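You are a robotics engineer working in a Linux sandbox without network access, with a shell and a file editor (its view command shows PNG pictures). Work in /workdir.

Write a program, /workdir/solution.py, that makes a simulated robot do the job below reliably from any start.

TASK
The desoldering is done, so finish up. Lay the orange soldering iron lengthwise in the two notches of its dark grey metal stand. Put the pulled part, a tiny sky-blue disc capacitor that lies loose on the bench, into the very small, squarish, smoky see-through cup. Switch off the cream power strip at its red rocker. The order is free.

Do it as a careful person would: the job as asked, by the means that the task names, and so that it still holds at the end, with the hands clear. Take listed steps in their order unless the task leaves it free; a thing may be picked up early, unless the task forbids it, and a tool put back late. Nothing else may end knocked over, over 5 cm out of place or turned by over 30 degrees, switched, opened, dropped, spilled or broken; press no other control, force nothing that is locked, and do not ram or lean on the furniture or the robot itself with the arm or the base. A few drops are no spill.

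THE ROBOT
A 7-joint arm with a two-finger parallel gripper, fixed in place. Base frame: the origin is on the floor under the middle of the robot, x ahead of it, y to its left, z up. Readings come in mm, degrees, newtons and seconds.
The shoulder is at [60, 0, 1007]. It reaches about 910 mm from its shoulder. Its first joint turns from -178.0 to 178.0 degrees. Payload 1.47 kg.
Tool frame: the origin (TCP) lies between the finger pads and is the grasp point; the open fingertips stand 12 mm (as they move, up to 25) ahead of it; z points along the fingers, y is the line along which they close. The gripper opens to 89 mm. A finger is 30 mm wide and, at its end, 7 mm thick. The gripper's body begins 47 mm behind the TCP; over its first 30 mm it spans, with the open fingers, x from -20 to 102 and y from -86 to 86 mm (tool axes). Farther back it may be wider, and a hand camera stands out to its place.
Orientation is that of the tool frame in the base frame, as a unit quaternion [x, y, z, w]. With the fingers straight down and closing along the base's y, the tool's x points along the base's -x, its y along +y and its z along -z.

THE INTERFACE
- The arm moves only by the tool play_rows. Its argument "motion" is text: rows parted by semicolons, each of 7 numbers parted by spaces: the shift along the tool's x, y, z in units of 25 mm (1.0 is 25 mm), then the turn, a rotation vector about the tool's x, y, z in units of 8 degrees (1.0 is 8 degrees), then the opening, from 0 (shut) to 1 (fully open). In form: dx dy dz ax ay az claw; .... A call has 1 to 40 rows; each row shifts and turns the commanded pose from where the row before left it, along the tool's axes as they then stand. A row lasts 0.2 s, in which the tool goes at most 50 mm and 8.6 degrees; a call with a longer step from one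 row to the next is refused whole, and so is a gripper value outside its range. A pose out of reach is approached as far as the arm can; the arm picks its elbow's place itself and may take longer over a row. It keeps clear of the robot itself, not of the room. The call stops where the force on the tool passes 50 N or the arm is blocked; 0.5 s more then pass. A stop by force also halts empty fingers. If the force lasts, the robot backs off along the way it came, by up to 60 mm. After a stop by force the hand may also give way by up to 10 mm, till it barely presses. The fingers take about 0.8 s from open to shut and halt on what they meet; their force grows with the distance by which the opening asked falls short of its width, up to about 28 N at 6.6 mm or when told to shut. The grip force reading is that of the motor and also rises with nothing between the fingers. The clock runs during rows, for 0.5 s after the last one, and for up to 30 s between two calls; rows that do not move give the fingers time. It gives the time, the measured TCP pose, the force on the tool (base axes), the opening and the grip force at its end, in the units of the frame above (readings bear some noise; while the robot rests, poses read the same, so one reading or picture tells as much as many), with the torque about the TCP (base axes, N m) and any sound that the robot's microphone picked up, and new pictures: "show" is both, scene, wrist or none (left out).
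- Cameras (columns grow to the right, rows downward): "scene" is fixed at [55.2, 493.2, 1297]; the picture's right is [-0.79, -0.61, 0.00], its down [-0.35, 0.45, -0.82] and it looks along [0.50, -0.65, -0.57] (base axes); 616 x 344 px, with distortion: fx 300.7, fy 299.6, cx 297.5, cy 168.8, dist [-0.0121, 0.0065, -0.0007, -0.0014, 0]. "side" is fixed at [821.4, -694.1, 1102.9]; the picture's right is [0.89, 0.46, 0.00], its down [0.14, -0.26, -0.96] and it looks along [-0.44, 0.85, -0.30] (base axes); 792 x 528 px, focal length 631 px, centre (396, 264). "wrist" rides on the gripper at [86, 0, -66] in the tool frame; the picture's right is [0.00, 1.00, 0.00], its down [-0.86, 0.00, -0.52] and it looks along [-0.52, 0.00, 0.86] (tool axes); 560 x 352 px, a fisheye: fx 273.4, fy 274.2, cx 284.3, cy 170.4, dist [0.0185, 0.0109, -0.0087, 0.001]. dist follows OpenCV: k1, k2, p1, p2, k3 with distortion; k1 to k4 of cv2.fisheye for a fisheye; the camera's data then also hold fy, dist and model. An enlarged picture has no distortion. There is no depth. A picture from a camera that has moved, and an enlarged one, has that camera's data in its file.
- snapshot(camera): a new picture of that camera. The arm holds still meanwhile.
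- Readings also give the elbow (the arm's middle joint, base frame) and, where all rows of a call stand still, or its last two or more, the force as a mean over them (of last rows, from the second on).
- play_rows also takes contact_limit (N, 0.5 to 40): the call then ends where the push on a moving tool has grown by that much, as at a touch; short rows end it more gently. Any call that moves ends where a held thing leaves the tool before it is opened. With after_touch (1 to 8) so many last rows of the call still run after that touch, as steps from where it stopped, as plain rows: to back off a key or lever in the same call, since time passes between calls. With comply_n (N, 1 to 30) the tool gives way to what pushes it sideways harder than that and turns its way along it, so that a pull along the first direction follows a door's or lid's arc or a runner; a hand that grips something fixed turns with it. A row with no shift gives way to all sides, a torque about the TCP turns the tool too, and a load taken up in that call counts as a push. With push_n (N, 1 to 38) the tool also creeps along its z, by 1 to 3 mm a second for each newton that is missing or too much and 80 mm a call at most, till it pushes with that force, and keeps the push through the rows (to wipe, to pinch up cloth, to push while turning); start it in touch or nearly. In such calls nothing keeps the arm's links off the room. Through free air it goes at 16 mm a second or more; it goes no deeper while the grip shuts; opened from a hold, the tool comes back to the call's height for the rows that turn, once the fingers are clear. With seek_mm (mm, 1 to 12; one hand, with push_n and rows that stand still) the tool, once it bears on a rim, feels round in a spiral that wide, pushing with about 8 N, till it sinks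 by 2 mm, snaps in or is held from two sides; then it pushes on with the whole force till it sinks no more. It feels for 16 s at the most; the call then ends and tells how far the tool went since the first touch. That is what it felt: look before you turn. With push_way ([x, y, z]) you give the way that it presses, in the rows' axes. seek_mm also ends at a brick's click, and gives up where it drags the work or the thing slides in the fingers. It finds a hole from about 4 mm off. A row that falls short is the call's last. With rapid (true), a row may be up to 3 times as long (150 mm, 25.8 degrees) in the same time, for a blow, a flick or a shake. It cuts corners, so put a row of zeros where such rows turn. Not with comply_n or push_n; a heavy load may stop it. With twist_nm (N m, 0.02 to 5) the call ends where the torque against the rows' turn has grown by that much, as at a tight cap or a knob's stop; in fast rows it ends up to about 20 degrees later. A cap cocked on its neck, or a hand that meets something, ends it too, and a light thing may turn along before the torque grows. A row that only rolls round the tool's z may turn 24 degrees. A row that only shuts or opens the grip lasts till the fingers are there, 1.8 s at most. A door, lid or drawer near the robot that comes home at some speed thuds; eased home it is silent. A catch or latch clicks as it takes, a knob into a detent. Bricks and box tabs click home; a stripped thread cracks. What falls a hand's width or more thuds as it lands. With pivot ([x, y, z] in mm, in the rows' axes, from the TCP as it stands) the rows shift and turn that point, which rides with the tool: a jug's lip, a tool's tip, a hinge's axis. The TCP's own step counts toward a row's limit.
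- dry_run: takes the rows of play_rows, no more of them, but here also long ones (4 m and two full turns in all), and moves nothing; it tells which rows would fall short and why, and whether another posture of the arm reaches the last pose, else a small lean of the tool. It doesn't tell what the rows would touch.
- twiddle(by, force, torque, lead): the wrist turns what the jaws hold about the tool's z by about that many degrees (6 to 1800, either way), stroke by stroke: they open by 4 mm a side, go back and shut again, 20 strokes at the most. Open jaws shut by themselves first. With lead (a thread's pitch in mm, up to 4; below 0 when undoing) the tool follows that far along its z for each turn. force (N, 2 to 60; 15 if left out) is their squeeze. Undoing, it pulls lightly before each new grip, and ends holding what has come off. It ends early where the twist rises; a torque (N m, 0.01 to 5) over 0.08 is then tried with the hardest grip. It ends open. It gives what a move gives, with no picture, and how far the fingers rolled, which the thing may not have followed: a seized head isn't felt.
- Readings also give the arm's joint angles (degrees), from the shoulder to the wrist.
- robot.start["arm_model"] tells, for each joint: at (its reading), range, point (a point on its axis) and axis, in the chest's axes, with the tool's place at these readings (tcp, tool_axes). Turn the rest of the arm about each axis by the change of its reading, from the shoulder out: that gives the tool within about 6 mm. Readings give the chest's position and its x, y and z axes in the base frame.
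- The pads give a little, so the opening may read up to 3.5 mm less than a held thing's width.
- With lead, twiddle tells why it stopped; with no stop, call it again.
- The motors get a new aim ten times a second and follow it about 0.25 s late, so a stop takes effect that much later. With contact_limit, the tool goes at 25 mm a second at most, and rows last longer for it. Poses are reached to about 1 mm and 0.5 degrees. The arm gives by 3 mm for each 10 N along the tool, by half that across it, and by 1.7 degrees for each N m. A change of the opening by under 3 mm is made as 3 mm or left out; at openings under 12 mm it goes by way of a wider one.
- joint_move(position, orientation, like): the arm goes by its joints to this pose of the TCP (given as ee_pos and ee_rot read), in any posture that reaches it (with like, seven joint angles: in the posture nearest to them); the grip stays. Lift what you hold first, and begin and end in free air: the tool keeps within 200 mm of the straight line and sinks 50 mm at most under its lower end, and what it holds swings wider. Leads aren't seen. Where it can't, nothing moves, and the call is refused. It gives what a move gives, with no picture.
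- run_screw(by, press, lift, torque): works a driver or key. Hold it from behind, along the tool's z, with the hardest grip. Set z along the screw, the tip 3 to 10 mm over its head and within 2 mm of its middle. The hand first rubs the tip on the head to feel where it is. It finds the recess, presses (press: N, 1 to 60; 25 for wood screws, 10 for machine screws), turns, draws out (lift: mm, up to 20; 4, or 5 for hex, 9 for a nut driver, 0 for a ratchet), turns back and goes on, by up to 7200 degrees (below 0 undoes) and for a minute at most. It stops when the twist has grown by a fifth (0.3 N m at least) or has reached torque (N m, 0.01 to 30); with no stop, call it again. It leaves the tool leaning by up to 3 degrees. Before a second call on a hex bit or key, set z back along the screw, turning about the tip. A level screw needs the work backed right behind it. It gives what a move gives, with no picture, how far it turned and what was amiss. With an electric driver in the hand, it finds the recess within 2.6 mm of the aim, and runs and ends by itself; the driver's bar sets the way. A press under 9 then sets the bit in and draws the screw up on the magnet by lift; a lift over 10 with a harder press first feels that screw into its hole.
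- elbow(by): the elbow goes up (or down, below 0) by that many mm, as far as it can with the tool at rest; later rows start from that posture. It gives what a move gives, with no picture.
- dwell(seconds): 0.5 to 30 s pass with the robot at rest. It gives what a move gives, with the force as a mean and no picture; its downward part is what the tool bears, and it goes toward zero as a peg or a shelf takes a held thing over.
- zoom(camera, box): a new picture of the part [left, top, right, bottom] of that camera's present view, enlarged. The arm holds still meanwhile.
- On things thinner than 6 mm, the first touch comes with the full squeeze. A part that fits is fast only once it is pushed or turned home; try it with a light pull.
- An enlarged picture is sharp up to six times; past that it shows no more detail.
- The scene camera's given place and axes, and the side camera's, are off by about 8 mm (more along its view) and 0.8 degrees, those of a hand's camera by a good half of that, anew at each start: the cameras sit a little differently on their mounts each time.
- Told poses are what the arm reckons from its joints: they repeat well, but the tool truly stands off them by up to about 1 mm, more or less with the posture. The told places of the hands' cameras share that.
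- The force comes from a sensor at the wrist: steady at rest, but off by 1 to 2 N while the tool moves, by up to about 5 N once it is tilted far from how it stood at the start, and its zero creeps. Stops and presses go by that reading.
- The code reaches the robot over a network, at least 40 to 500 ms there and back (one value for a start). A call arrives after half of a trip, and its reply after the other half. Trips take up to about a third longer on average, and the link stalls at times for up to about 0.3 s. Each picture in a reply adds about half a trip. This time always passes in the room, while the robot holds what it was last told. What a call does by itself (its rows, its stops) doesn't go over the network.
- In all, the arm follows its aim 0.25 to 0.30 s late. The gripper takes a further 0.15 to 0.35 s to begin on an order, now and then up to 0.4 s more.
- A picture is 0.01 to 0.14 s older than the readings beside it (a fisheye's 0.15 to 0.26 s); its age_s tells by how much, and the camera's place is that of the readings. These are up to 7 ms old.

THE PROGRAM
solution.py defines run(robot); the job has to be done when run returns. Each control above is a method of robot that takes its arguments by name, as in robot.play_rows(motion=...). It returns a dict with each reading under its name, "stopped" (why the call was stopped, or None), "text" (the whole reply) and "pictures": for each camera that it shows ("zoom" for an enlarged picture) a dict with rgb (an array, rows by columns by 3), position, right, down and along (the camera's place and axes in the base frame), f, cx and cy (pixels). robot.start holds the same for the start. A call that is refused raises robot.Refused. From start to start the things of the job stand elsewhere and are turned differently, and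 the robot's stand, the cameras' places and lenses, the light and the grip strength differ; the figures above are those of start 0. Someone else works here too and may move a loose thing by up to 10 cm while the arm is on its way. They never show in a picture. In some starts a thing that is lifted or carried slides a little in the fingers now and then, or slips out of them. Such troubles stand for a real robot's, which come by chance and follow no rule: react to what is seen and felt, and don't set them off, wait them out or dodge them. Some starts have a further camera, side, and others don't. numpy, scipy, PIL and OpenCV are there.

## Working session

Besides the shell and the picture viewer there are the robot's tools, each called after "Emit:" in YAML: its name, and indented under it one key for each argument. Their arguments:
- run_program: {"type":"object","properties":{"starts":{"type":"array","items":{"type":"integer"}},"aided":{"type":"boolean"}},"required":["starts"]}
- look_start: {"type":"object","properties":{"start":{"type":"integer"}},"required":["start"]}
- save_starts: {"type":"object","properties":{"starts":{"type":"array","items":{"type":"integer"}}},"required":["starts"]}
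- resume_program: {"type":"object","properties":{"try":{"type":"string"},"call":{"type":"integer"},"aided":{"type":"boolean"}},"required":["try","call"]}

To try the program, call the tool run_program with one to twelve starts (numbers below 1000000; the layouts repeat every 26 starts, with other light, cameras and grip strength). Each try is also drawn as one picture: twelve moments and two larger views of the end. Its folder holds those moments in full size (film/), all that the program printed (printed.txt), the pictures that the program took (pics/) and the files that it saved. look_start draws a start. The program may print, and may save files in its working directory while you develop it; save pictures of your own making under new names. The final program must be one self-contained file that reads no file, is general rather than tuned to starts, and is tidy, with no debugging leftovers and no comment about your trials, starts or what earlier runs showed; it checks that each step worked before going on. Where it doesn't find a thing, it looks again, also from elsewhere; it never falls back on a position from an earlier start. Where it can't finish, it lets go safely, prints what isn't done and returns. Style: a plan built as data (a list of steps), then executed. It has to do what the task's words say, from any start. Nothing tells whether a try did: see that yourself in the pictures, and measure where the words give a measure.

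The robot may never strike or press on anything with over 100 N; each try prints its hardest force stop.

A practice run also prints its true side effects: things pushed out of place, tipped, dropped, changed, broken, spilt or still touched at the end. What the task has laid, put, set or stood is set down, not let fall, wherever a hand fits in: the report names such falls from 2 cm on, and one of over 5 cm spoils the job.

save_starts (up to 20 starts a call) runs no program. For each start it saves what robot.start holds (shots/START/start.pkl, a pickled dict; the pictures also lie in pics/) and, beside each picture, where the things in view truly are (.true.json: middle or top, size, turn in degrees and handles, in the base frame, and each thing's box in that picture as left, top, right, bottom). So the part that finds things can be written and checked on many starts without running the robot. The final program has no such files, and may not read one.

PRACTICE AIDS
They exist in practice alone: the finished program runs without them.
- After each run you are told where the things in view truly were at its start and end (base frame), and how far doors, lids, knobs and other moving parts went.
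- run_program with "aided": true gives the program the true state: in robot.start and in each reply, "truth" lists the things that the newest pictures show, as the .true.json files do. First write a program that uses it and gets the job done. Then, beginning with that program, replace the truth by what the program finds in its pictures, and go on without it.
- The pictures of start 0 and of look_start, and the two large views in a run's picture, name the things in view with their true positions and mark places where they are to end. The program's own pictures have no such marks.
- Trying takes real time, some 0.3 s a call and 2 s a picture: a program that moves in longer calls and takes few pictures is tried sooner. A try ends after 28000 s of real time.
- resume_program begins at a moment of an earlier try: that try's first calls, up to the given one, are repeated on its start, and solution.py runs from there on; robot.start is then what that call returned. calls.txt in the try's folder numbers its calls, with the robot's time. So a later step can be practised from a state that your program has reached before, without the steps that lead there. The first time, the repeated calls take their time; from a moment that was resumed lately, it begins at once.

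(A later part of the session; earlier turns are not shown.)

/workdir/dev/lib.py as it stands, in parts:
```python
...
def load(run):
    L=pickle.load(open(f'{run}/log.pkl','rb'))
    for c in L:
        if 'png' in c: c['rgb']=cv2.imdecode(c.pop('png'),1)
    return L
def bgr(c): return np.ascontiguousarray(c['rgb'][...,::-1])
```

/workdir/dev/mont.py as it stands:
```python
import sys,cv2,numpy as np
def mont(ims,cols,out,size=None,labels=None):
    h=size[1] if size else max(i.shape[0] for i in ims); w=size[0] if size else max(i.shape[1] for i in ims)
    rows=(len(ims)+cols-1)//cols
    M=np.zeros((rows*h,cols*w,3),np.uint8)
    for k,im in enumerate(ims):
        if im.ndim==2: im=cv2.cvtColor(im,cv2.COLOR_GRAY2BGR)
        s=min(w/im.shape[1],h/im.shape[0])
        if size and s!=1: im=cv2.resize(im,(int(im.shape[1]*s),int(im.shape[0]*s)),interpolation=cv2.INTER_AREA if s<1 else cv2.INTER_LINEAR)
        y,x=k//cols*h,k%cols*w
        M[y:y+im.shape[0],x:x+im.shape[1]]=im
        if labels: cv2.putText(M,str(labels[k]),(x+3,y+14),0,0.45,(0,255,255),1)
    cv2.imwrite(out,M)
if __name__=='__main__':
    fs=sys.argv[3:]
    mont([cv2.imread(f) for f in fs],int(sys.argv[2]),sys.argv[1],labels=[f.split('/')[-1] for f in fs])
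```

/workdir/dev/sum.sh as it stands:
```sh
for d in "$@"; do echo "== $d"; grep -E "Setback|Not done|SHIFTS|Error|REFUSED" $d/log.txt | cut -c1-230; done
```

```bash
cd /workdir && sh dev/sum.sh runs/020_* | uniq; for i in 1 2 3 4 5 6 7 8; do echo == $i; grep -E "LOCATED|CAL|AHEAD|CARRY|CHECK (iron|cap|strip)" runs/020_start$i/log.txt | cut -c1-170 | head -44; done
```

```text
== runs/020_start1
  REFUSED joint_move it found no way there; nothing moved
PRINT Setback while trying to switch off the power strip: the strip's rocker was not found
  REFUSED joint_move it found no way there; nothing moved
PRINT Setback while trying to switch off the power strip: the strip's rocker was not found
  REFUSED joint_move it found no way there; nothing moved
PRINT Setback while trying to switch off the power strip: the strip's rocker was not found
  REFUSED joint_move it found no way there; nothing moved
PRINT Setback while trying to switch off the power strip: the strip's rocker was not found
  REFUSED joint_move it found no way there; nothing moved
PRINT Setback while trying to switch off the power strip: the strip's rocker was not found
PRINT Not done: switch off the power strip.
SHIFTS [] cap [-1.  2. -4.] iron [-0.4  0.6  0. ] 0.0 tilt 3 sw 12.0 pics 256 calls 602 t 781.1 cpu 59
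== runs/020_start2
PRINT Setback while trying to lay the iron in its stand: the arm fell short of a pose
PRINT Not done: lay the iron in its stand.
SHIFTS [] cap [-4.  0. -1.] iron [-237.6  -14.1  -32. ] 148.0 tilt 3 sw -12.0 pics 122 calls 529 t 1093.9 cpu 42
== runs/020_start3
SHIFTS [('window', 8, 5), ('offcut', 8, 0), ('offcut', 5, 0)] cap [-1. -2. -4.] iron [ 3.  -0.9  3. ] -2.0 tilt 25 sw -12.0 pics 63 calls 177 t 270.4 cpu 21
== runs/020_start4
SHIFTS [] cap [-1. -1. -4.] iron [ 1.2 -0.6  0. ] -1.0 tilt 1 sw -12.0 pics 63 calls 176 t 314.8 cpu 21
== runs/020_start5
SHIFTS [('board', 24, 1), ('offcut', 9, 0), ('plate', 8, 0), ('window', 5, 3), ('wire', 25, 0), ('offcut', 6, 0), ('offcut', 5, 0)] cap [ 3. -4. -4.] iron [1.2 0.7 1. ] -1.0 tilt 23 sw -12.0 pics 79 calls 240 t 373.6 cpu 25
== runs/020_start6
  REFUSED joint_move it found no way there; nothing moved
PRINT Setback while trying to put the capacitor into the cup: the cup was not found
SHIFTS [('plug', 9, 7)] cap [ 2.  1. -4.] iron [ 1.6 -0.7  0. ] 0.0 tilt 12 sw -12.0 pics 98 calls 258 t 379.1 cpu 33
== runs/020_start7
PRINT Setback while trying to put the capacitor into the cup: stopped in row 4: the held thing left the tool; the commanded pose is now the measured one
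  REFUSED joint_move it found no way there; nothing moved
PRINT Setback while trying to lay the iron in its stand: the iron's stand was not found
SHIFTS [] cap [ 1.  1. -2.] iron [-0.2 -0.1  0. ] 1.0 tilt 12 sw -11.8 pics 97 calls 252 t 358.2 cpu 35
== runs/020_start8
  REFUSED joint_move it found no way there; nothing moved
SHIFTS [] cap [ 1.  1. -4.] iron [0.6 0.8 0. ] 0.0 tilt 90 sw -12.0 pics 94 calls 248 t 351.1 cpu 29
== 1
LOCATED the capacitor [586.9 -21.1 723.3] yaw 87.0 rise 0.0 score 0.58 pics 3 ERR [-1.6  0.   1.3] -2.0 0.0
CAL [2.44, 0.9, -3.41, -0.06, -0.83, 0.05] [586.3 -20.1 721.5] [0.4 0.3 0.6 0.1 0.4 1.4 0.2 0.6 0.3]
LOCATED the cup [433.9  46.2 719.5] yaw 16.1 rise 0.0 score 0.95 pics 2 ERR [-1.5  1.6 -0.5] -89.9 0.0
CHECK capacitor_is_in_cup False
LOCATED the capacitor [586.4 -20.2 724.3] yaw 87.0 rise 0.0 score 0.60 pics 3 ERR [-0.7  0.5  2.3] -2.0 0.0
LOCATED the cup [433.6  47.5 719.5] yaw 15.7 rise 0.0 score 0.94 pics 2 ERR [-0.1  1.5 -0.5] -90.3 0.0
CHECK capacitor_is_in_cup True
LOCATED the iron's stand [396.2 437.4 719.5] yaw 107.4 rise 0.0 score 0.96 pics 2 ERR [-0.3  0.9 -0.5] 0.4 0.0
LOCATED the iron [531.8 352.6 736.4] yaw 89.2 rise 2.0 score 0.00 pics 3 ERR [1.5 1.2 0.4] 0.2 0.0
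CHECK iron_is_in_stand False
CARRY -1 Pose(pos=array([531.6, 332.6, 749.2]), heading=269.22283386720596, lean=array([0., 0., 0.])) 12 roll 18 top 868
AHEAD 18.6 [ 18.5  -0.  -11.8]
LOCATED the iron's stand [396.1 437.4 719.5] yaw 107.4 rise 0.0 score 0.83 pics 2 ERR [-0.3  1.  -0.5] 0.4 0.0
LOCATED the iron [399.8 426.4 769. ] yaw 107.7 rise 1.3 score 0.00 pics 3 ERR [0.4 0.1 1. ] 0.7 0.0
CHECK iron_is_in_stand True
LOCATED the cup [433.9  47.3 719.5] yaw 16.1 rise 0.0 score 0.94 pics 2 ERR [-0.4  1.2 -0.5] -89.9 0.0
CHECK capacitor_is_in_cup True
LOCATED the iron's stand [396.2 437.5 719.5] yaw 107.4 rise 0.0 score 0.83 pics 2 ERR [-0.2  0.9 -0.5] 0.4 0.0
LOCATED the iron [400.2 426.5 771.6] yaw 107.6 rise 1.7 score 0.00 pics 3 ERR [ 0.4 -0.3  3.6] 0.6 0.0
CHECK iron_is_in_stand True
== 2
LOCATED the capacitor [525.5 122.3 724.4] yaw 87.0 rise 0.0 score 0.61 pics 3 ERR [ 0.8 -1.4  2.4] -5.0 0.0
CAL [-1.32, -0.29, -4.24, -0.35, 0.26, -0.75] [524.9 121.6 723.6] [0.4 0.5 0.3 0.9 0.3 0.9 0.7 0.5 0.5]
LOCATED the cup [401.6  86.9 721.6] yaw 44.8 rise 0.0 score 0.94 pics 2 ERR [1.1 0.2 1.6] 0.8 0.0
CHECK capacitor_is_in_cup False
LOCATED the capacitor [524.5 122.1 724. ] yaw 93.0 rise 0.0 score 0.63 pics 3 ERR [ 0.6 -0.4  2. ] 1.0 0.0
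LOCATED the cup [401.   86.7 721.6] yaw 43.7 rise 0.0 score 0.94 pics 2 ERR [0.5 0.5 1.6] -0.3 0.0
CHECK capacitor_is_in_cup True
LOCATED the strip's rocker [627.8 297.7 756.3] yaw 1.9 rise -11.2 score 0.00 pics 4 ERR [-0.5  0.7  1.2] 0.2 -12.0
CHECK strip_is_off False
LOCATED the strip's rocker [625.  298.7 756.5] yaw 2.2 rise 12.6 score 0.00 pics 4 ERR [-0.6  1.7  1.7] 0.5 12.0
CHECK strip_is_off True
LOCATED the iron's stand [308.2 668.6 721.6] yaw 87.1 rise 0.0 score 0.95 pics 2 ERR [ 0.6 -0.2  1.6] 0.1 0.0
LOCATED the iron [314.3 417.5 738.5] yaw -125.7 rise 2.2 score 0.00 pics 3 ERR [-0.6 -0.1  2.5] 0.3 0.0
CHECK iron_is_in_stand False
CARRY 1 Pose(pos=array([325.9, 433.7, 751.2]), heading=-125.74794678754942, lean=array([0., 0., 0.])) 81 roll -147 top 969
LOCATED the iron's stand [308.2 667.8 721.6] yaw 87.1 rise 0.0 score 0.95 pics 2 ERR [-0.2 -0.2  1.6] 0.1 0.0
LOCATED the iron [313.6 418.2 737.7] yaw -125.6 rise 2.2 score 0.00 pics 3 ERR [ 0.1 -0.5  1.7] 0.4 0.0
CHECK iron_is_in_stand False
CARRY 1 Pose(pos=array([325.2, 434.5, 750.4]), heading=-125.5849875338958, lean=array([0., 0., 0.])) 81 roll -147 top 969
LOCATED the iron's stand [307.7 668.3 721.6] yaw 87.2 rise 0.0 score 0.95 pics 2 ERR [0.3 0.3 1.6] 0.2 0.0
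LOCATED the iron [313.1 417.  732.6] yaw -125.5 rise 2.7 score 0.00 pics 3 ERR [-0.1  0.1 -3.4] 0.5 0.0
CHECK iron_is_in_stand False
CARRY 1 Pose(pos=array([324.7, 433.3, 745.1]), heading=-125.49045721004369, lean=array([0., 0., 0.])) 81 roll -147 top 969
LOCATED the iron's stand [307.6 667.8 721.6] yaw 87.2 rise 0.0 score 0.95 pics 2 ERR [-0.2  0.4  1.6] 0.2 0.0
LOCATED the iron [311.5 417.6 736.5] yaw -125.1 rise 2.1 score 0.00 pics 3 ERR [ 0.4 -1.5  0.5] 0.9 0.0
CHECK iron_is_in_stand False
CARRY 1 Pose(pos=array([323. , 433.9, 749.3]), heading=-125.12863021176956, lean=array([0., 0., 0.])) 81 roll -148 top 969
LOCATED the iron's stand [307.4 667.9 721.6] yaw 87.2 rise 0.0 score 0.95 pics 2 ERR [-0.1  0.6  1.6] 0.2 0.0
LOCATED the iron [311.6 417.3 740. ] yaw -124.5 rise 2.7 score 0.00 pics 3 ERR [ 0.  -0.5  4. ] 0.5 0.0
CHECK iron_is_in_stand False
CARRY 1 Pose(pos=array([322.9, 433.7, 752.6]), heading=-124.46399508440781, lean=array([0., 0., 0.])) 82 roll -148 top 969
LOCATED the iron's stand [307.9 668.  721.6] yaw 87.1 rise 0.0 score 0.95 pics 2 ERR [0.  0.1 1.6] 0.1 0.0
LOCATED the iron [312.4 417.9 738.6] yaw -124.5 rise 2.7 score 0.00 pics 3 ERR [-0.1  0.4  2.6] 0.5 0.0
CHECK iron_is_in_stand False
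CARRY 1 Pose(pos=array([323.8, 434.3, 751.2]), heading=-124.49750363643145, lean=array([0., 0., 0.])) 82 roll -148 top 969
LOCATED the iron's stand [307.5 667.9 721.6] yaw 87.1 rise 0.0 score 0.95 pics 2 ERR [-0.1  0.5  1.6] 0.1 0.0
LOCATED the iron [311.2 418.1 735.4] yaw -125.0 rise 2.2 score 0.00 pics 3 ERR [ 0.3 -0.7 -0.6] 0.0 0.0
CHECK iron_is_in_stand False
CARRY 1 Pose(pos=array([322.7, 434.5, 748.1]), heading=-124.99744780606076, lean=array([0., 0., 0.])) 81 roll -148 top 969
LOCATED the iron's stand [307.6 668.1 721.6] yaw 87.1 rise 0.0 score 0.95 pics 2 ERR [0.  0.4 1.6] 0.1 0.0
LOCATED the iron [312.1 419.6 737.1] yaw -124.9 rise 2.5 score 0.00 pics 3 ERR [-0.5 -0.3  1.1] 0.1 0.0
CHECK iron_is_in_stand False
CARRY 1 Pose(pos=array([323.5, 436. , 749.8]), heading=-124.9134463121624, lean=array([0., 0., 0.])) 81 roll -148 top 969
LOCATED the iron's stand [307.7 667.7 721.6] yaw 87.2 rise 0.0 score 0.95 pics 2 ERR [-0.3  0.3  1.6] 0.2 0.0
== 3
LOCATED the capacitor [596.1  21.2 738.1] yaw 96.0 rise 0.0 score 0.33 pics 3 ERR [-3.3 -7.3 16.1] -1.0 0.0
CAL [-2.46, 6.87, 1.83, -0.31, -0.07, -0.05] [588.9  23.2 722.5] [0.2 0.4 0.1 0.9 0.5 0.3 0.4 0.6 1.2]
LOCATED the cup [505.5 -45.3 720.5] yaw 52.0 rise 0.0 score 0.94 pics 2 ERR [0.2 0.8 0.5] 1.0 0.0
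CHECK capacitor_is_in_cup False
LOCATED the capacitor [588.7  23.3 722.7] yaw 96.0 rise 0.0 score 0.46 pics 3 ERR [-0.2 -0.2  0.7] -1.0 0.0
LOCATED the cup [506.3 -46.9 720.5] yaw 51.2 rise 0.0 score 0.94 pics 2 ERR [-0.6 -0.8  0.5] 0.2 0.0
CHECK capacitor_is_in_cup True
LOCATED the strip's rocker [677.6 206.7 751.2] yaw 6.8 rise -12.2 score 0.00 pics 4 ERR [ 0.4 -0.3 -3.8] 0.5 -12.0
CHECK strip_is_off False
LOCATED the strip's rocker [675.6 205.9 753.4] yaw 7.0 rise 11.7 score 0.00 pics 4 ERR [ 0.2 -1.2 -1.7] 0.7 12.0
CHECK strip_is_off True
LOCATED the iron's stand [334.4 304.2 720.5] yaw 258.0 rise 0.0 score 0.94 pics 2 ERR [0.7 0.5 0.5] 0.0 0.0
LOCATED the iron [486.7 384.9 736.7] yaw 96.6 rise 2.1 score 0.00 pics 3 ERR [0.  1.3 0.7] 0.6 0.0
CHECK iron_is_in_stand False
CARRY 1 Pose(pos=array([489. , 365.1, 749.4]), heading=96.63077688845573, lean=array([0., 0., 0.])) 89 roll 161 top 968
AHEAD 17.3 [ 18.2  -0.  -13.4]
LOCATED the iron's stand [334.3 304.3 720.5] yaw 257.9 rise 0.0 score 0.80 pics 2 ERR [0.6 0.4 0.5] -0.1 0.0
LOCATED the iron [335.1 313.8 772. ] yaw -104.1 rise 1.1 score 0.00 pics 3 ERR [0.2 0.2 1. ] -0.1 0.0
CHECK iron_is_in_stand True
LOCATED the cup [506.1 -46.3 720.5] yaw 51.5 rise 0.0 score 0.94 pics 2 ERR [-0.2 -0.3  0.5] 0.5 0.0
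CHECK capacitor_is_in_cup True
LOCATED the strip's rocker [675.  206.8 756.6] yaw 6.9 rise 12.7 score 0.00 pics 4 ERR [ 0.4 -0.2  1.6] 0.6 12.0
CHECK strip_is_off True
LOCATED the iron's stand [334.5 303.8 720.5] yaw 258.0 rise 0.0 score 0.78 pics 2 ERR [1.  0.7 0.5] 0.0 0.0
LOCATED the iron [335.7 313.8 771.9] yaw -104.3 rise 1.6 score 0.00 pics 3 ERR [0.  0.8 0.9] -0.3 0.0
CHECK iron_is_in_stand True
== 4
LOCATED the capacitor [627.7 125.7 721.1] yaw 78.0 rise 0.0 score 0.28 pics 3 ERR [-6.8  0.9 -0.9] -15.0 0.0
CAL [-4.07, -1.97, -9.0, 0.08, -0.42, 0.23] [628.1 132.2 722. ] [0.5 0.1 0.4 0.2 0.2 0.4 0.2 0.8 0.5]
LOCATED the cup [414.8  -9.5 720. ] yaw 17.8 rise 0.0 score 0.94 pics 2 ERR [-0.4  0.4  0. ] -90.2 0.0
CHECK capacitor_is_in_cup False
LOCATED the capacitor [628.6 132.  723.5] yaw 87.0 rise 0.0 score 0.54 pics 3 ERR [-0.5 -0.4  1.5] -6.0 0.0
LOCATED the cup [414.6  -9.4 720. ] yaw 18.0 rise 0.0 score 0.95 pics 2 ERR [-0.2  0.5  0. ] -90.0 0.0
CHECK capacitor_is_in_cup True
LOCATED the strip's rocker [728.5 309.9 756.6] yaw 2.8 rise -10.8 score 0.00 pics 4 ERR [-0.8 -0.   1.5] -0.1 -12.0
CHECK strip_is_off False
LOCATED the strip's rocker [726.1 310.6 758.4] yaw 2.9 rise 13.1 score 0.00 pics 4 ERR [0.8 0.6 3.3] 0.1 12.0
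CHECK strip_is_off True
LOCATED the iron's stand [387.9 394.1 720. ] yaw 64.8 rise 0.0 score 0.93 pics 2 ERR [ 0.5 -0.7  0. ] -0.2 0.0
LOCATED the iron [466.5 592.3 740.9] yaw 7.9 rise 0.9 score 0.00 pics 3 ERR [0.6 0.3 2.9] -0.1 0.0
CHECK iron_is_in_stand False
CARRY -1 Pose(pos=array([446.7, 589.6, 754.1]), heading=187.94192625097872, lean=array([0., 0., 0.])) 32 roll 57 top 900
AHEAD 20.4 [ 20.4   0.5 -15.7]
LOCATED the iron's stand [387.9 394.  720. ] yaw 64.8 rise 0.0 score 0.77 pics 2 ERR [ 0.3 -0.8  0. ] -0.2 0.0
LOCATED the iron [383.2 383.6 768.7] yaw 64.5 rise 0.7 score 0.00 pics 3 ERR [-0.3 -0.3  0.7] 0.5 0.0
CHECK iron_is_in_stand True
LOCATED the cup [414.7  -9.8 720. ] yaw 18.1 rise 0.0 score 0.95 pics 2 ERR [-0.7  0.5  0. ] -89.9 0.0
CHECK capacitor_is_in_cup True
LOCATED the strip's rocker [726.2 310.  756.3] yaw 2.7 rise 12.2 score 0.00 pics 4 ERR [ 0.5 -0.1  1.3] -0.2 12.0
CHECK strip_is_off True
LOCATED the iron's stand [387.6 394.2 720. ] yaw 65.0 rise 0.0 score 0.77 pics 2 ERR [ 0.4 -0.5  0. ] -0.0 0.0
LOCATED the iron [383.4 383.5 769.5] yaw 64.5 rise 0.8 score 0.00 pics 3 ERR [-0.3 -0.6  1.5] 0.5 0.0
CHECK iron_is_in_stand True
== 5
LOCATED the capacitor [646.6 -61.8 725.6] yaw 84.0 rise 0.0 score 0.57 pics 3 ERR [-4.5  4.   3.6] -3.0 0.0
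CAL [-6.4, -2.65, 6.52, -0.02, 0.11, 0.35] [649.7 -57.5 721.3] [0.3 0.5 0.7 0.3 0.2 0.5 0.3 0.7 0.3]
LOCATED the cup [ 448.8 -212.1  719.3] yaw 69.0 rise 0.0 score 0.93 pics 2 ERR [ 0.5 -1.1 -0.7] 179.0 0.0
CHECK capacitor_is_in_cup False
LOCATED the capacitor [650.  -57.1 724.9] yaw 81.0 rise 0.0 score 0.59 pics 3 ERR [0.4 0.8 2.9] -6.0 0.0
LOCATED the cup [ 448.9 -211.8  719.3] yaw 69.1 rise 0.0 score 0.93 pics 2 ERR [ 0.2 -1.2 -0.7] 179.1 0.0
CHECK capacitor_is_in_cup True
LOCATED the strip's rocker [767.  110.1 758.9] yaw -3.1 rise -10.0 score 0.00 pics 4 ERR [-2.8  1.   3.4] -0.3 -12.0
CHECK strip_is_off False
LOCATED the strip's rocker [764.6 110.6 757.2] yaw -2.8 rise 13.0 score 0.00 pics 4 ERR [-0.9  1.5  2.5] 0.0 12.0
CHECK strip_is_off True
LOCATED the iron's stand [467.1 384.2 719.3] yaw 242.0 rise 0.0 score 0.94 pics 2 ERR [ 2.5 -0.8 -0.7] -0.0 0.0
LOCATED the iron [584.4 322.5 739.8] yaw 92.1 rise 1.8 score 0.00 pics 3 ERR [-0.5  0.6  3.8] 0.1 0.0
CHECK iron_is_in_stand False
CARRY 1 Pose(pos=array([585.1, 302.5, 752.7]), heading=92.06006606516755, lean=array([0., 0., 0.])) 83 roll 150 top 967
AHEAD 21.5 [ 20.   -0.9 -17.4]
LOCATED the iron's stand [468.  383.4 719.3] yaw 241.3 rise 0.0 score 0.80 pics 2 ERR [ 2.7  0.4 -0.7] 0.3 0.0
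LOCATED the iron [470.2 393.7 772.9] yaw -121.4 rise 2.4 score 0.00 pics 3 ERR [ 2.  -0.9  1.9] -0.4 0.0
CHECK iron_is_in_stand False
CARRY 1 Pose(pos=array([480.6, 410.8, 785.6]), heading=-121.40019886569215, lean=array([0., 0., 0.])) 9 roll 3 top 859
AHEAD 20.0 [ 17.7   0.8 -16.8]
LOCATED the iron's stand [468.6 383.9 719.3] yaw 240.2 rise 0.0 score 0.79 pics 2 ERR [ 2.5 -0.1 -0.7] 0.2 0.0
LOCATED the iron [472.2 392.8 774. ] yaw -122.0 rise 1.7 score 0.00 pics 3 ERR [ 2.  -0.9  3. ] -0.0 0.0
CHECK iron_is_in_stand False
CARRY 1 Pose(pos=array([482.8, 409.8, 786.9]), heading=-122.0030753496306, lean=array([0., 0., 0.])) 9 roll 2 top 859
AHEAD 19.7 [ 18.2   0.6 -16.4]
LOCATED the iron's stand [469.1 383.1 719.3] yaw 240.2 rise 0.0 score 0.78 pics 2 ERR [ 3.   0.7 -0.7] 0.2 0.0
LOCATED the iron [474.4 393.7 770.3] yaw -120.7 rise 0.5 score 0.00 pics 3 ERR [ 1.9 -0.7  1.3] 0.3 0.0
CHECK iron_is_in_stand True
LOCATED the cup [ 448.5 -212.3  719.3] yaw 69.0 rise 0.0 score 0.93 pics 2 ERR [ 0.8 -1.3 -0.7] 179.0 0.0
CHECK capacitor_is_in_cup True
LOCATED the strip's rocker [764.7 110.4 759.6] yaw -2.9 rise 12.4 score 0.00 pics 4 ERR [-0.4  1.3  4.8] -0.1 12.0
CHECK strip_is_off True
LOCATED the iron's stand [468.9 383.8 719.3] yaw 240.2 rise 0.0 score 0.79 pics 2 ERR [ 2.5  0.1 -0.7] 0.2 0.0
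LOCATED the iron [474.  393.8 771.3] yaw -120.7 rise 0.5 score 0.00 pics 3 ERR [ 2.  -1.1  2.3] 0.3 0.0
CHECK iron_is_in_stand True
== 6
LOCATED the capacitor [642.6 -58.3 723.1] yaw 93.0 rise 0.0 score 0.64 pics 3 ERR [ 2.  -3.6  1.1] 0.0 0.0
CAL [3.11, 2.33, 2.57, -0.35, 0.07, 0.62] [638.7 -60.6 721.3] [0.4 0.6 1.  0.7 0.7 0.3 0.5 0.6 0.4]
LOCATED the cup [469.9 -16.7 719.3] yaw 61.6 rise 0.0 score 0.94 pics 2 ERR [-0.7 -1.2 -0.7] 89.6 0.0
CHECK capacitor_is_in_cup False
LOCATED the capacitor [638.6 -61.8 722.8] yaw 90.0 rise 0.0 score 0.57 pics 3 ERR [-1.3  0.7  0.8] -3.0 0.0
LOCATED the cup [469.2 -17.4 719.3] yaw 61.9 rise 0.0 score 0.94 pics 2 ERR [-1.  -2.1 -0.7] 89.9 0.0
CHECK capacitor_is_in_cup True
LOCATED the strip's rocker [737.2 116.7 756.2] yaw 3.5 rise -10.8 score 0.00 pics 4 ERR [-1.1 -1.2  1. ] 0.0 -12.0
CHECK strip_is_off False
LOCATED the strip's rocker [734.9 116.8 755.8] yaw 3.5 rise 13.3 score 0.00 pics 4 ERR [-1.  -1.1  1. ] 0.0 12.0
CHECK strip_is_off True
LOCATED the iron's stand [448.6 163.3 719.3] yaw 102.6 rise 0.0 score 0.94 pics 2 ERR [-0.6  0.5 -0.7] -0.4 0.0
LOCATED the iron [418.6 374.7 736.2] yaw 3.7 rise 1.7 score 0.00 pics 3 ERR [ 0.6 -0.3 -0.8] 0.7 0.0
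CHECK iron_is_in_stand False
CARRY -1 Pose(pos=array([398.7, 373.5, 749.1]), heading=183.65714012583845, lean=array([0., 0., 0.])) 55 roll 99 top 933
AHEAD 18.5 [ 19.6  -0.5 -11.2]
LOCATED the iron's stand [448.7 164.  719.3] yaw 102.8 rise 0.0 score 0.77 pics 2 ERR [ 0.1  0.3 -0.7] -0.2 0.0
LOCATED the iron [452.2 154.1 771.8] yaw 102.6 rise 0.1 score 0.00 pics 3 ERR [ 0.  -0.2  3.8] -0.4 0.0
CHECK iron_is_in_stand True
LOCATED the cup [467.7 -15.5 719.3] yaw 60.7 rise 0.0 score 0.75 pics 2 ERR [-2.3 -0.6 -2.7] 88.7 0.0
CHECK capacitor_is_in_cup True
LOCATED the strip's rocker [734.8 116.8 756.1] yaw 3.7 rise 13.4 score 0.00 pics 4 ERR [-1.  -1.1  1.4] 0.2 12.0
CHECK strip_is_off True
LOCATED the iron's stand [448.3 162.8 719.3] yaw 102.7 rise 0.0 score 0.78 pics 2 ERR [-1.   1.  -0.7] -0.3 0.0
LOCATED the iron [451.5 154.2 769.4] yaw 102.7 rise 0.1 score 0.00 pics 3 ERR [0.3 0.4 1.4] -0.3 0.0
CHECK iron_is_in_stand True
== 7
LOCATED the capacitor [632.5  37.  727.3] yaw 108.0 rise 0.0 score 0.43 pics 3 ERR [ 5.3 -2.7  5.3] 13.0 0.0
CAL [6.56, 2.9, -10.1, -0.05, -0.05, -0.07] [629.9  31.6 721.3] [0.6 0.1 1.3 0.6 0.6 0.4 0.3 0.2 0.7]
LOCATED the cup [571.8  23.5 719.3] yaw 74.0 rise 0.0 score 0.94 pics 2 ERR [ 0.6  0.7 -0.7] 90.0 0.0
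CHECK capacitor_is_in_cup False
LOCATED the capacitor [628.8  31.2 721.7] yaw 96.0 rise 0.0 score 0.41 pics 3 ERR [-0.2  1.5 -0.3] 1.0 0.0
LOCATED the cup [572.2  22.4 719.3] yaw 75.1 rise 0.0 score 0.94 pics 2 ERR [ 1.3 -0.3 -0.7] 90.1 0.0
CHECK capacitor_is_in_cup True
LOCATED the strip's rocker [724.3 211.7 757.2] yaw 4.4 rise -12.9 score 0.00 pics 4 ERR [-0.3 -1.3  2.2] -0.2 -12.0
CHECK strip_is_off False
LOCATED the strip's rocker [721.5 212.  752.6] yaw 5.2 rise 10.8 score 0.00 pics 4 ERR [-0.9  0.1 -2.2] 0.6 11.8
CHECK strip_is_off True
LOCATED the iron's stand [379.  205.3 719.3] yaw 259.7 rise 0.0 score 0.93 pics 2 ERR [ 0.8 -0.9 -0.7] 0.7 0.0
LOCATED the iron [498.5 487.  736.2] yaw 8.4 rise -0.6 score 0.00 pics 3 ERR [ 0.6  0.9 -1.8] 0.4 0.0
CHECK iron_is_in_stand False
CARRY -1 Pose(pos=array([478.7, 484.1, 749.9]), heading=188.36227615913216, lean=array([0., 0., 0.])) 60 roll -109 top 941
AHEAD 19.5 [ 19.7  -1.3 -12.5]
LOCATED the iron's stand [380.  205.8 719.3] yaw 259.7 rise 0.0 score 0.79 pics 2 ERR [ 0.2  0.  -0.7] -0.3 0.0
LOCATED the iron [381.8 218.5 766.5] yaw -99.6 rise -0.2 score 0.00 pics 3 ERR [-0.5 -0.2 -1.5] -0.6 0.0
CHECK iron_is_in_stand True
LOCATED the cup [572.2  23.3 719.3] yaw 74.8 rise 0.0 score 0.94 pics 2 ERR [ 1.1  0.6 -0.7] 89.8 0.0
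CHECK capacitor_is_in_cup True
LOCATED the strip's rocker [721.8 211.8 758.8] yaw 4.6 rise 12.9 score 0.00 pics 4 ERR [ 0.6 -0.2  3.7] -0.0 11.8
CHECK strip_is_off True
LOCATED the iron's stand [379.7 205.9 719.3] yaw 259.8 rise 0.0 score 0.78 pics 2 ERR [ 0.2 -0.3 -0.7] -0.2 0.0
LOCATED the iron [382.4 218.  766.9] yaw -99.3 rise 0.7 score 0.00 pics 3 ERR [-0.1  0.4 -1.1] -0.3 0.0
CHECK iron_is_in_stand True
== 8
LOCATED the capacitor [640.4  12.7 722.4] yaw 87.0 rise 0.0 score 0.52 pics 3 ERR [1.2 0.4 0.4] 0.0 0.0
CAL [0.49, 2.75, -7.05, 0.41, 0.33, -0.18] [640.1  10.8 720.2] [0.3 0.1 0.6 0.4 0.4 1.4 0.1 0.7 0.3]
LOCATED the cup [513.8  65.9 718.2] yaw 55.1 rise 0.0 score 0.95 pics 2 ERR [-0.6 -0.6 -1.8] -179.9 0.0
CHECK capacitor_is_in_cup False
LOCATED the capacitor [639.4  10.4 719.5] yaw 84.0 rise 0.0 score 0.53 pics 3 ERR [-1.2  1.4 -2.5] -3.0 0.0
LOCATED the cup [512.7  65.  718.2] yaw 55.3 rise 0.0 score 0.95 pics 2 ERR [ 1.   0.4 -1.8] -179.7 0.0
CHECK capacitor_is_in_cup True
LOCATED the strip's rocker [758.4 176.9 747.6] yaw -3.5 rise -10.4 score 0.00 pics 35 ERR [ 0.9 -0.1 -7.3] -0.1 -12.0
CHECK strip_is_off False
LOCATED the strip's rocker [755.4 177.6 755.6] yaw -3.0 rise 12.8 score 0.00 pics 4 ERR [-1.5  0.5  0.9] 0.5 12.0
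CHECK strip_is_off True
LOCATED the iron's stand [467.4 309.8 718.2] yaw 78.5 rise 0.0 score 0.95 pics 2 ERR [-0.1 -0.5 -1.8] 0.5 0.0
LOCATED the iron [563.6 348.3 737.5] yaw -91.5 rise 1.7 score 0.00 pics 3 ERR [-0.3 -0.4  1.5] 0.5 0.0
CHECK iron_is_in_stand False
CARRY 1 Pose(pos=array([564.2, 368.3, 750.4]), heading=-91.51180309186391, lean=array([0., 0., 0.])) 104 roll -190 top 966
AHEAD 22.4 [ 21.2  -0.1 -13.8]
LOCATED the iron's stand [466.7 309.8 718.2] yaw 78.6 rise 0.0 score 0.84 pics 2 ERR [-0.4  1.2 -1.8] -0.4 0.0
LOCATED the iron [465.4 299.1 769.1] yaw 79.7 rise 0.2 score 0.00 pics 3 ERR [ 0.2 -0.4  1.1] 0.7 0.0
CHECK iron_is_in_stand True
LOCATED the cup [512.7  66.5 718.2] yaw 55.7 rise 0.0 score 0.95 pics 2 ERR [-0.3 -0.5 -1.8] -179.3 0.0
CHECK capacitor_is_in_cup True
LOCATED the strip's rocker [755.9 177.5 752.5] yaw -2.9 rise 12.9 score 0.00 pics 4 ERR [-1.6  0.4 -2.2] 0.5 12.0
CHECK strip_is_off True
LOCATED the iron's stand [466.6 309.7 718.2] yaw 79.0 rise 0.0 score 0.84 pics 2 ERR [-0.5  1.3 -1.8] -0.0 0.0
LOCATED the iron [465.5 299.4 767.8] yaw 79.7 rise 0.4 score 0.00 pics 3 ERR [ 0.5 -0.4 -0.2] 0.7 0.0
CHECK iron_is_in_stand True
```

```bash
cd /workdir && grep -n -A16 "STEP strip_is_off" runs/020_start1/log.txt | head -30 | cut -c1-200; echo; grep -n -A22 "CARRY" runs/020_start2/log.txt | head -30 | cut -c1-260; cat dev/P.py; sed -n 1,60p dev/lib.py
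```

```text
98:STEP strip_is_off
99-  73 play_ 2 109.2 [409.4, 79.5, 889.9] F [-0.4, 0.2, -0.4] w 88.8 J [18, -18, 10, 153, -40, 46, 108] 
100-  74 joint 1 112.1 [655.6, 142.1, 1003.8] F [0.1, 0.2, -0.4] w 88.8 J [17, 7, -4, 115, 1, 27, -1] 
101-  pic 28
102-  76 play_ 7 114.3 [659.1, 161.0, 875.1] F [-0.1, 0.2, -0.8] w 88.8 J [33, 22, -17, 114, -32, 21, 64] 
103-  pic 29
104-  78 play_ 5 116.5 [658.5, 175.1, 872.0] F [0.3, -0.1, -0.8] w 88.8 J [28, 23, -11, 113, -37, 22, 34] 
105-  pic 30
106-  80 play_ 6 118.6 [660.9, 95.9, 863.8] F [0.7, -0.2, -0.7] w 88.8 J [-52, 38, 59, 123, 3, 7, -34] 
107-  pic 31
108-  82 play_ 2 120.5 [661.1, 95.5, 889.9] F [0.5, 0.0, -0.4] w 88.8 J [-54, 36, 62, 122, 4, 10, -33] 
109-  83 joint 1 122.8 [728.8, 261.1, 1004.4] F [0.1, 0.5, -0.1] w 88.8 J [21, 27, 1, 87, -1, 35, 0] 
110-  pic 32
111-  85 play_ 8 125.2 [656.3, 168.0, 874.7] F [-0.1, 0.2, -0.4] w 88.8 J [43, 24, -26, 115, -24, 20, 58] 
112-  pic 33
113-  87 play_ 5 127.3 [658.7, 177.0, 872.0] F [-0.3, 0.0, -0.6] w 88.8 J [36, 24, -19, 114, -30, 20, 28] 
114-  pic 34
--
194:STEP strip_is_off
195-  167 joint 1 225.5 [657.2, 142.6, 1004.4] F [0.6, -0.1, -0.3] w 88.8 J [11, 7, 3, 114, -1, 27, 1] 
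196-  pic 69
197-  169 play_ 7 228.6 [657.9, 160.8, 873.5] F [0.1, 0.1, -0.1] w 88.8 J [31, 22, -14, 114, -34, 21, 65] 
198-  pic 70
199-  171 play_ 5 230.7 [659.3, 174.4, 871.7] F [0.3, 0.1, -0.5] w 88.8 J [26, 23, -8, 113, -39, 22, 35] 
200-  pic 71
201-  173 play_ 6 232.9 [661.9, 95.2, 863.1] F [0.8, 0.1, 0.0] w 88.8 J [-52, 39, 59, 122, 0, 7, -33] 
202-  pic 72
203-  175 play_ 2 234.7 [662.1, 95.1, 889.0] F [0.7, -0.2, 0.2] w 88.8 J [-55, 36, 62, 122, 1, 10, -32] 
204-  176 joint 1 237.0 [740.9, 257.4, 1004.5] F [0.3, 0.2, 0.1] w 88.8 J [20, 29, 0, 83, 0, 36, 0] 
205-  pic 73

154:CARRY 1 Pose(pos=array([325.9, 433.7, 751.2]), heading=-125.74794678754942, lean=array([0., 0., 0.])) 81 roll -147 top 969
155-STEP reach_over_iron
156-  116 joint 1 182.1 [326.1, 434.1, 891.5] F [0.3, -0.4, 0.3] w 88.9 J [56, 12, 2, 115, -1, 53, 5] 
157-  117 play_ 1 183.1 [325.4, 433.3, 866.0] F [0.0, -0.3, 0.3] w 88.9 J [56, 14, 3, 116, -1, 50, 5] 
158-  pic 41
159-STEP pick_up_iron
160-  119 play_ 5 184.9 [325.8, 433.3, 815.9] F [0.0, -0.4, 0.2] w 54.9 J [56, 19, 3, 119, -1, 42, 5] 
161-  120 play_ 13 188.2 [325.3, 432.7, 751.0] F [-0.2, -0.3, 0.3] w 54.9 J [56, 27, 3, 120, -2, 33, 6] 
162-  121 play_ 1 189.6 [325.1, 432.6, 751.1] F [-0.2, -0.3, 0.3] w 27.3 J [56, 27, 3, 120, -2, 33, 6] 
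163-  122 play_ 8 191.8 [325.6, 433.5, 841.3] F [0.0, -0.3, -1.1] w 27.3 J [55, 17, 4, 118, -1, 46, 5] 
164-STEP carry_iron_to_stand
165-  123 play_ 40 200.4 [271.0, 561.0, 957.7] F [-0.1, -0.4, -0.6] w 27.3 J [70, 26, -1, 84, 0, 71, 87] 
166-  124 play_ 40 204.9 [347.3, 629.2, 965.4] F [0.2, -0.3, -1.3] w 27.3 J [68, 59, -8, 27, 7, 94, 136] ['out of reach, approached as far as the arm can: row 19 (row 19: the arm is stretched; shor']
167-PRINT Setback while trying to lay the iron in its stand: the arm fell short of a pose
168-  125 play_ 1 205.7 [347.0, 629.2, 965.3] F [0.3, -0.4, -1.0] w 27.3 J [68, 59, -8, 27, 7, 94, 136] 
169-  126 play_ 40 214.3 [328.2, 446.1, 965.5] F [0.0, -0.3, -1.3] w 27.3 J [48, 10, 12, 105, -2, 65, 15] 
170-  127 play_ 3 215.6 [325.8, 433.6, 964.9] F [0.3, -0.5, -1.5] w 27.3 J [47, 8, 12, 108, -2, 65, 5] 
171-  128 play_ 40 224.2 [324.7, 433.1, 845.2] F [0.1, -0.3, -1.0] w 27.3 J [47, 16, 12, 118, -4, 46, 7] 
172-  129 play_ 34 231.6 [324.9, 433.5, 751.0] F [0.2, -0.4, 1.0] w 27.3 J [48, 28, 10, 120, -8, 33, 10] ['stopped in row 34: the force on the tool changed by as much as was asked; the commanded po']
173-  130 play_ 1 232.9 [325.0, 433.6, 751.0] F [0.1, -0.3, 0.4] w 30.4 J [48, 28, 10, 120, -8, 33, 10] 
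174-  131 play_ 1 234.3 [325.0, 433.6, 751.0] F [0.2, -0.5, 0.3] w 33.3 J [48, 28, 10, 120, -8, 33, 10] 
175-  132 play_ 1 235.6 [325.0, 433.6, 751.0] F [0.3, -0.4, 0.3] w 36.4 J [48, 28, 10, 120, -8, 33, 10] 
176-  133 play_ 1 237.0 [325.0, 433.6, 751.0] F [0.1, -0.3, 0.4] w 39.3 J [48, 28, 10, 120, -8, 33, 10] 
--
197:CARRY 1 Pose(pos=array([325.2, 434.5, 750.4]), heading=-125.5849875338958, lean=array([0., 0., 0.])) 81 roll -147 top 969
198-STEP reach_over_iron
199-  149 joint 1 257.1 [324.8, 434.1, 891.1] F [0.0, -0.6, 0.3] w 88.9 J [57, 12, 2, 115, 0, 53, 4] 
200-  150 play_ 1 257.9 [325.6, 434.7, 866.3] F [0.0, -0.4, 0.3] w 88.9 J [57, 14, 2, 116, -1, 49, 5] 
201-  pic 47
202-STEP pick_up_iron
import glob as _g
for _f in sorted(_g.glob('/workdir/src/[0-3]*.py')): exec(compile(open(_f).read(),_f,'exec'))
from lib import *
import time
def truth(c,name):
    t=[t for t in c['truth'] or [] if t['name']==name]; return t[0] if t else None
CAP,CUP,IRON,REST,SW,STAND='sky blue disc capacitor','small clear cup','orange soldering iron','iron rest','red strip switch','soldering iron rest'
np.set_printoptions(precision=2,suppress=True,linewidth=200)
import sys,pickle,cv2,numpy as np,glob,os
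sys.path.insert(0,'/workdir/dev')
from mont import mont
def load(run):
    L=pickle.load(open(f'{run}/log.pkl','rb'))
    for c in L:
        if 'png' in c: c['rgb']=cv2.imdecode(c.pop('png'),1)
    return L
def bgr(c): return np.ascontiguousarray(c['rgb'][...,::-1])
```

View /workdir/runs/020_start6/film.png

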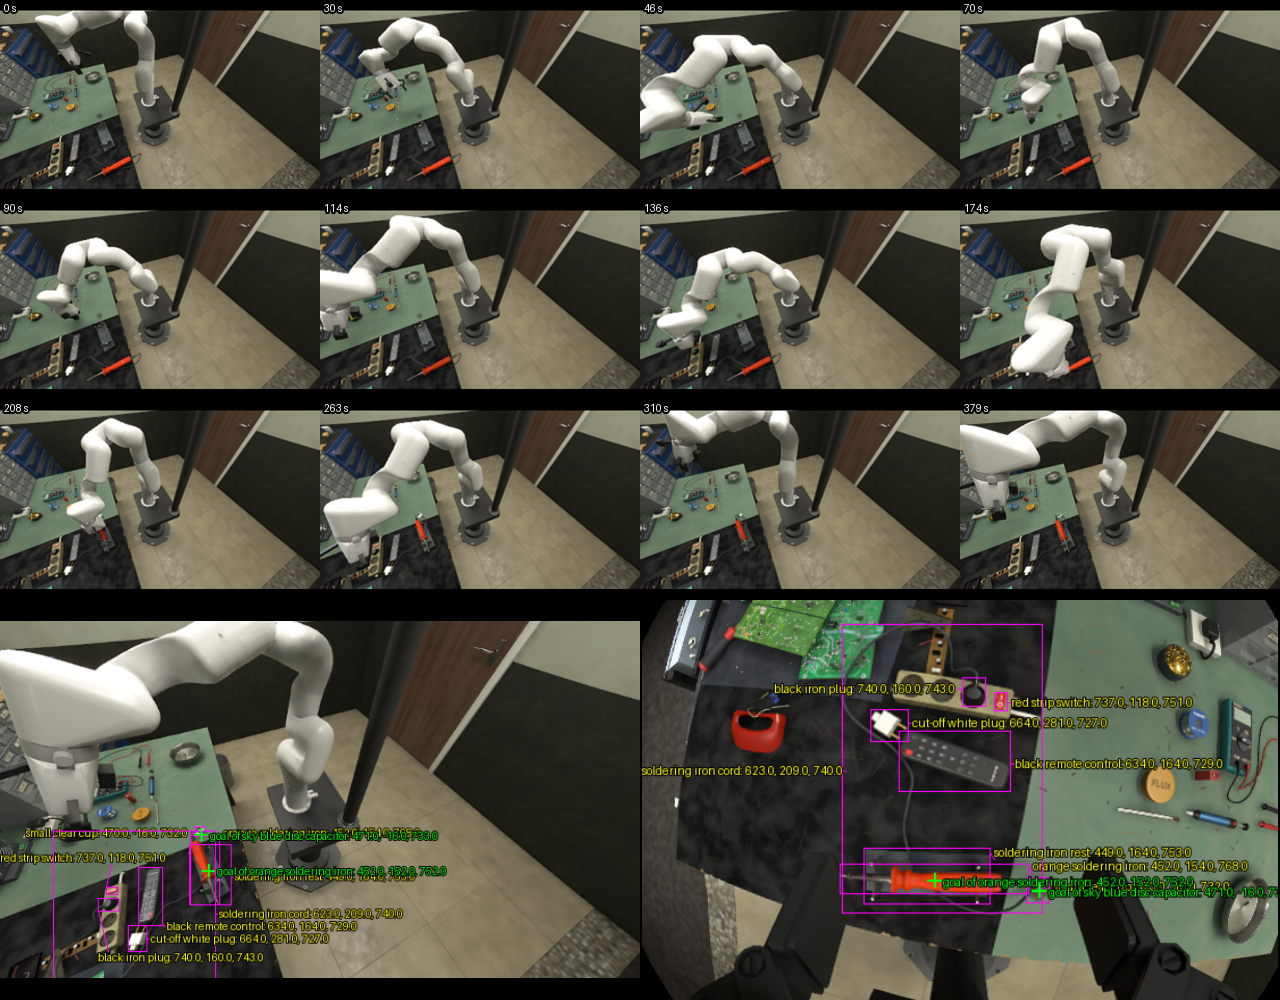

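```bash
cd /workdir/dev && cat mont.py && cat > show.py <<'E'
import sys
from lib import *
run=sys.argv[1]; L=load('/workdir/runs/'+run); idx=[int(a) for a in sys.argv[2].split(',')]
cols=int(sys.argv[3]) if len(sys.argv)>3 else 4; size=int(sys.argv[4]) if len(sys.argv)>4 else 360
ims=[]
for i in idx:
    im=cv2.resize(bgr(L[i]),(size,size),interpolation=cv2.INTER_AREA); cv2.putText(im,f"{i%len(L)} {L[i]['tag'][:22]}",(4,14),0,0.45,(0,255,255),1); ims.append(im)
while len(ims)%cols: ims.append(np.zeros_like(ims[0]))
cv2.imwrite('/tmp/show.png',np.vstack([np.hstack(ims[i:i+cols]) for i in range(0,len(ims),cols)]))
E
grep -n -E "STEP|pic" ../runs/020_start6/log.txt | tr '\n' ' ' | sed 's/[0-9]*: *//g' | cut -c1-1800; python3 show.py 020_start1 28,29,30,31,32,33,34,35
```

```text
import sys,cv2,numpy as np
def mont(ims,cols,out,size=None,labels=None):
    h=size[1] if size else max(i.shape[0] for i in ims); w=size[0] if size else max(i.shape[1] for i in ims)
    rows=(len(ims)+cols-1)//cols
    M=np.zeros((rows*h,cols*w,3),np.uint8)
    for k,im in enumerate(ims):
        if im.ndim==2: im=cv2.cvtColor(im,cv2.COLOR_GRAY2BGR)
        s=min(w/im.shape[1],h/im.shape[0])
        if size and s!=1: im=cv2.resize(im,(int(im.shape[1]*s),int(im.shape[0]*s)),interpolation=cv2.INTER_AREA if s<1 else cv2.INTER_LINEAR)
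        y,x=k//cols*h,k%cols*w
        M[y:y+im.shape[0],x:x+im.shape[1]]=im
        if labels: cv2.putText(M,str(labels[k]),(x+3,y+14),0,0.45,(0,255,255),1)
    cv2.imwrite(out,M)
if __name__=='__main__':
    fs=sys.argv[3:]
    mont([cv2.imread(f) for f in fs],int(sys.argv[2]),sys.argv[1],labels=[f.split('/')[-1] for f in fs])
STEP bench_is_known STEP survey_bench pic 0 pic 1 pic 2 pic 3 STEP bench_is_known STEP camera_is_calibrated STEP find_capacitor pic 4 pic 5 pic 6 LOCATED the capacitor [642.6 -58.3 723.1] yaw 93.0 rise 0.0 score 0.64 pics 3 ERR [ 2.  -3.6  1.1] 0.0 0.0 STEP calibrate_on_capacitor pic 7 pic 8 pic 9 pic 10 pic 11 pic 12 pic 13 pic 14 pic 15 STEP camera_is_calibrated STEP capacitor_is_in_cup pic 16 pic 17 LOCATED the cup [469.9 -16.7 719.3] yaw 61.6 rise 0.0 score 0.94 pics 2 ERR [-0.7 -1.2 -0.7] 89.6 0.0 pic 18 STEP find_capacitor pic 19 pic 20 pic 21 LOCATED the capacitor [638.6 -61.8 722.8] yaw 90.0 rise 0.0 score 0.57 pics 3 ERR [-1.3  0.7  0.8] -3.0 0.0 STEP reach_over_capacitor pic 22 STEP pick_up_capacitor STEP carry_capacitor_to_cup pic 23 pic 24 STEP let_capacitor_into_cup STEP capacitor_is_in_cup pic 25 pic 26 LOCATED the cup [469.2 -17.4 719.3] yaw 61.9 rise 0.0 score 0.94 pics 2 ERR [-1.  -2.1 -0.7] 89.9 0.0 pic 27 STEP strip_is_off pic 28 pic 29 pic 30 pic 31 LOCATED the strip's rocker [737.2 116.7 756.2] yaw 3.5 rise -10.8 score 0.00 pics 4 ERR [-1.1 -1.2  1. ] 0.0 -12.0 STEP touch_rocker STEP press_rocker STEP strip_is_off pic 32 pic 33 pic 34 pic 35 LOCATED the strip's rocker [734.9 116.8 755.8] yaw 3.5 rise 13.3 score 0.00 pics 4 ERR [-1.  -1.1  1. ] 0.0 12.0 STEP iron_is_in_stand pic 36 pic 37 LOCATED the iron's stand [448.6 163.3 719.3] yaw 102.6 rise 0.0 score 0.94 pics 2 ERR [-0.6  0.5 -0.7] -0.4 0.0 pic 38 pic 39 pic 40 LOCATED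 the iron [418.6 374.7 736.2] yaw 3.7 rise 1.7 score 0.00 pics 3 ERR [ 0.6 -0.3 -0.8] 0.7 0.0 STEP plan_carry STEP reach_over_iron pic 41 STEP pick_up_iron STEP carry_iron_to_stand pic 42 STEP lower_iron_into_notches pic 43 STEP let_go_of_iron STEP iron_is_in_stand pic 44 pic 45 LOCATED the iron's stand [448.7 164.  719.3] yaw 1
```

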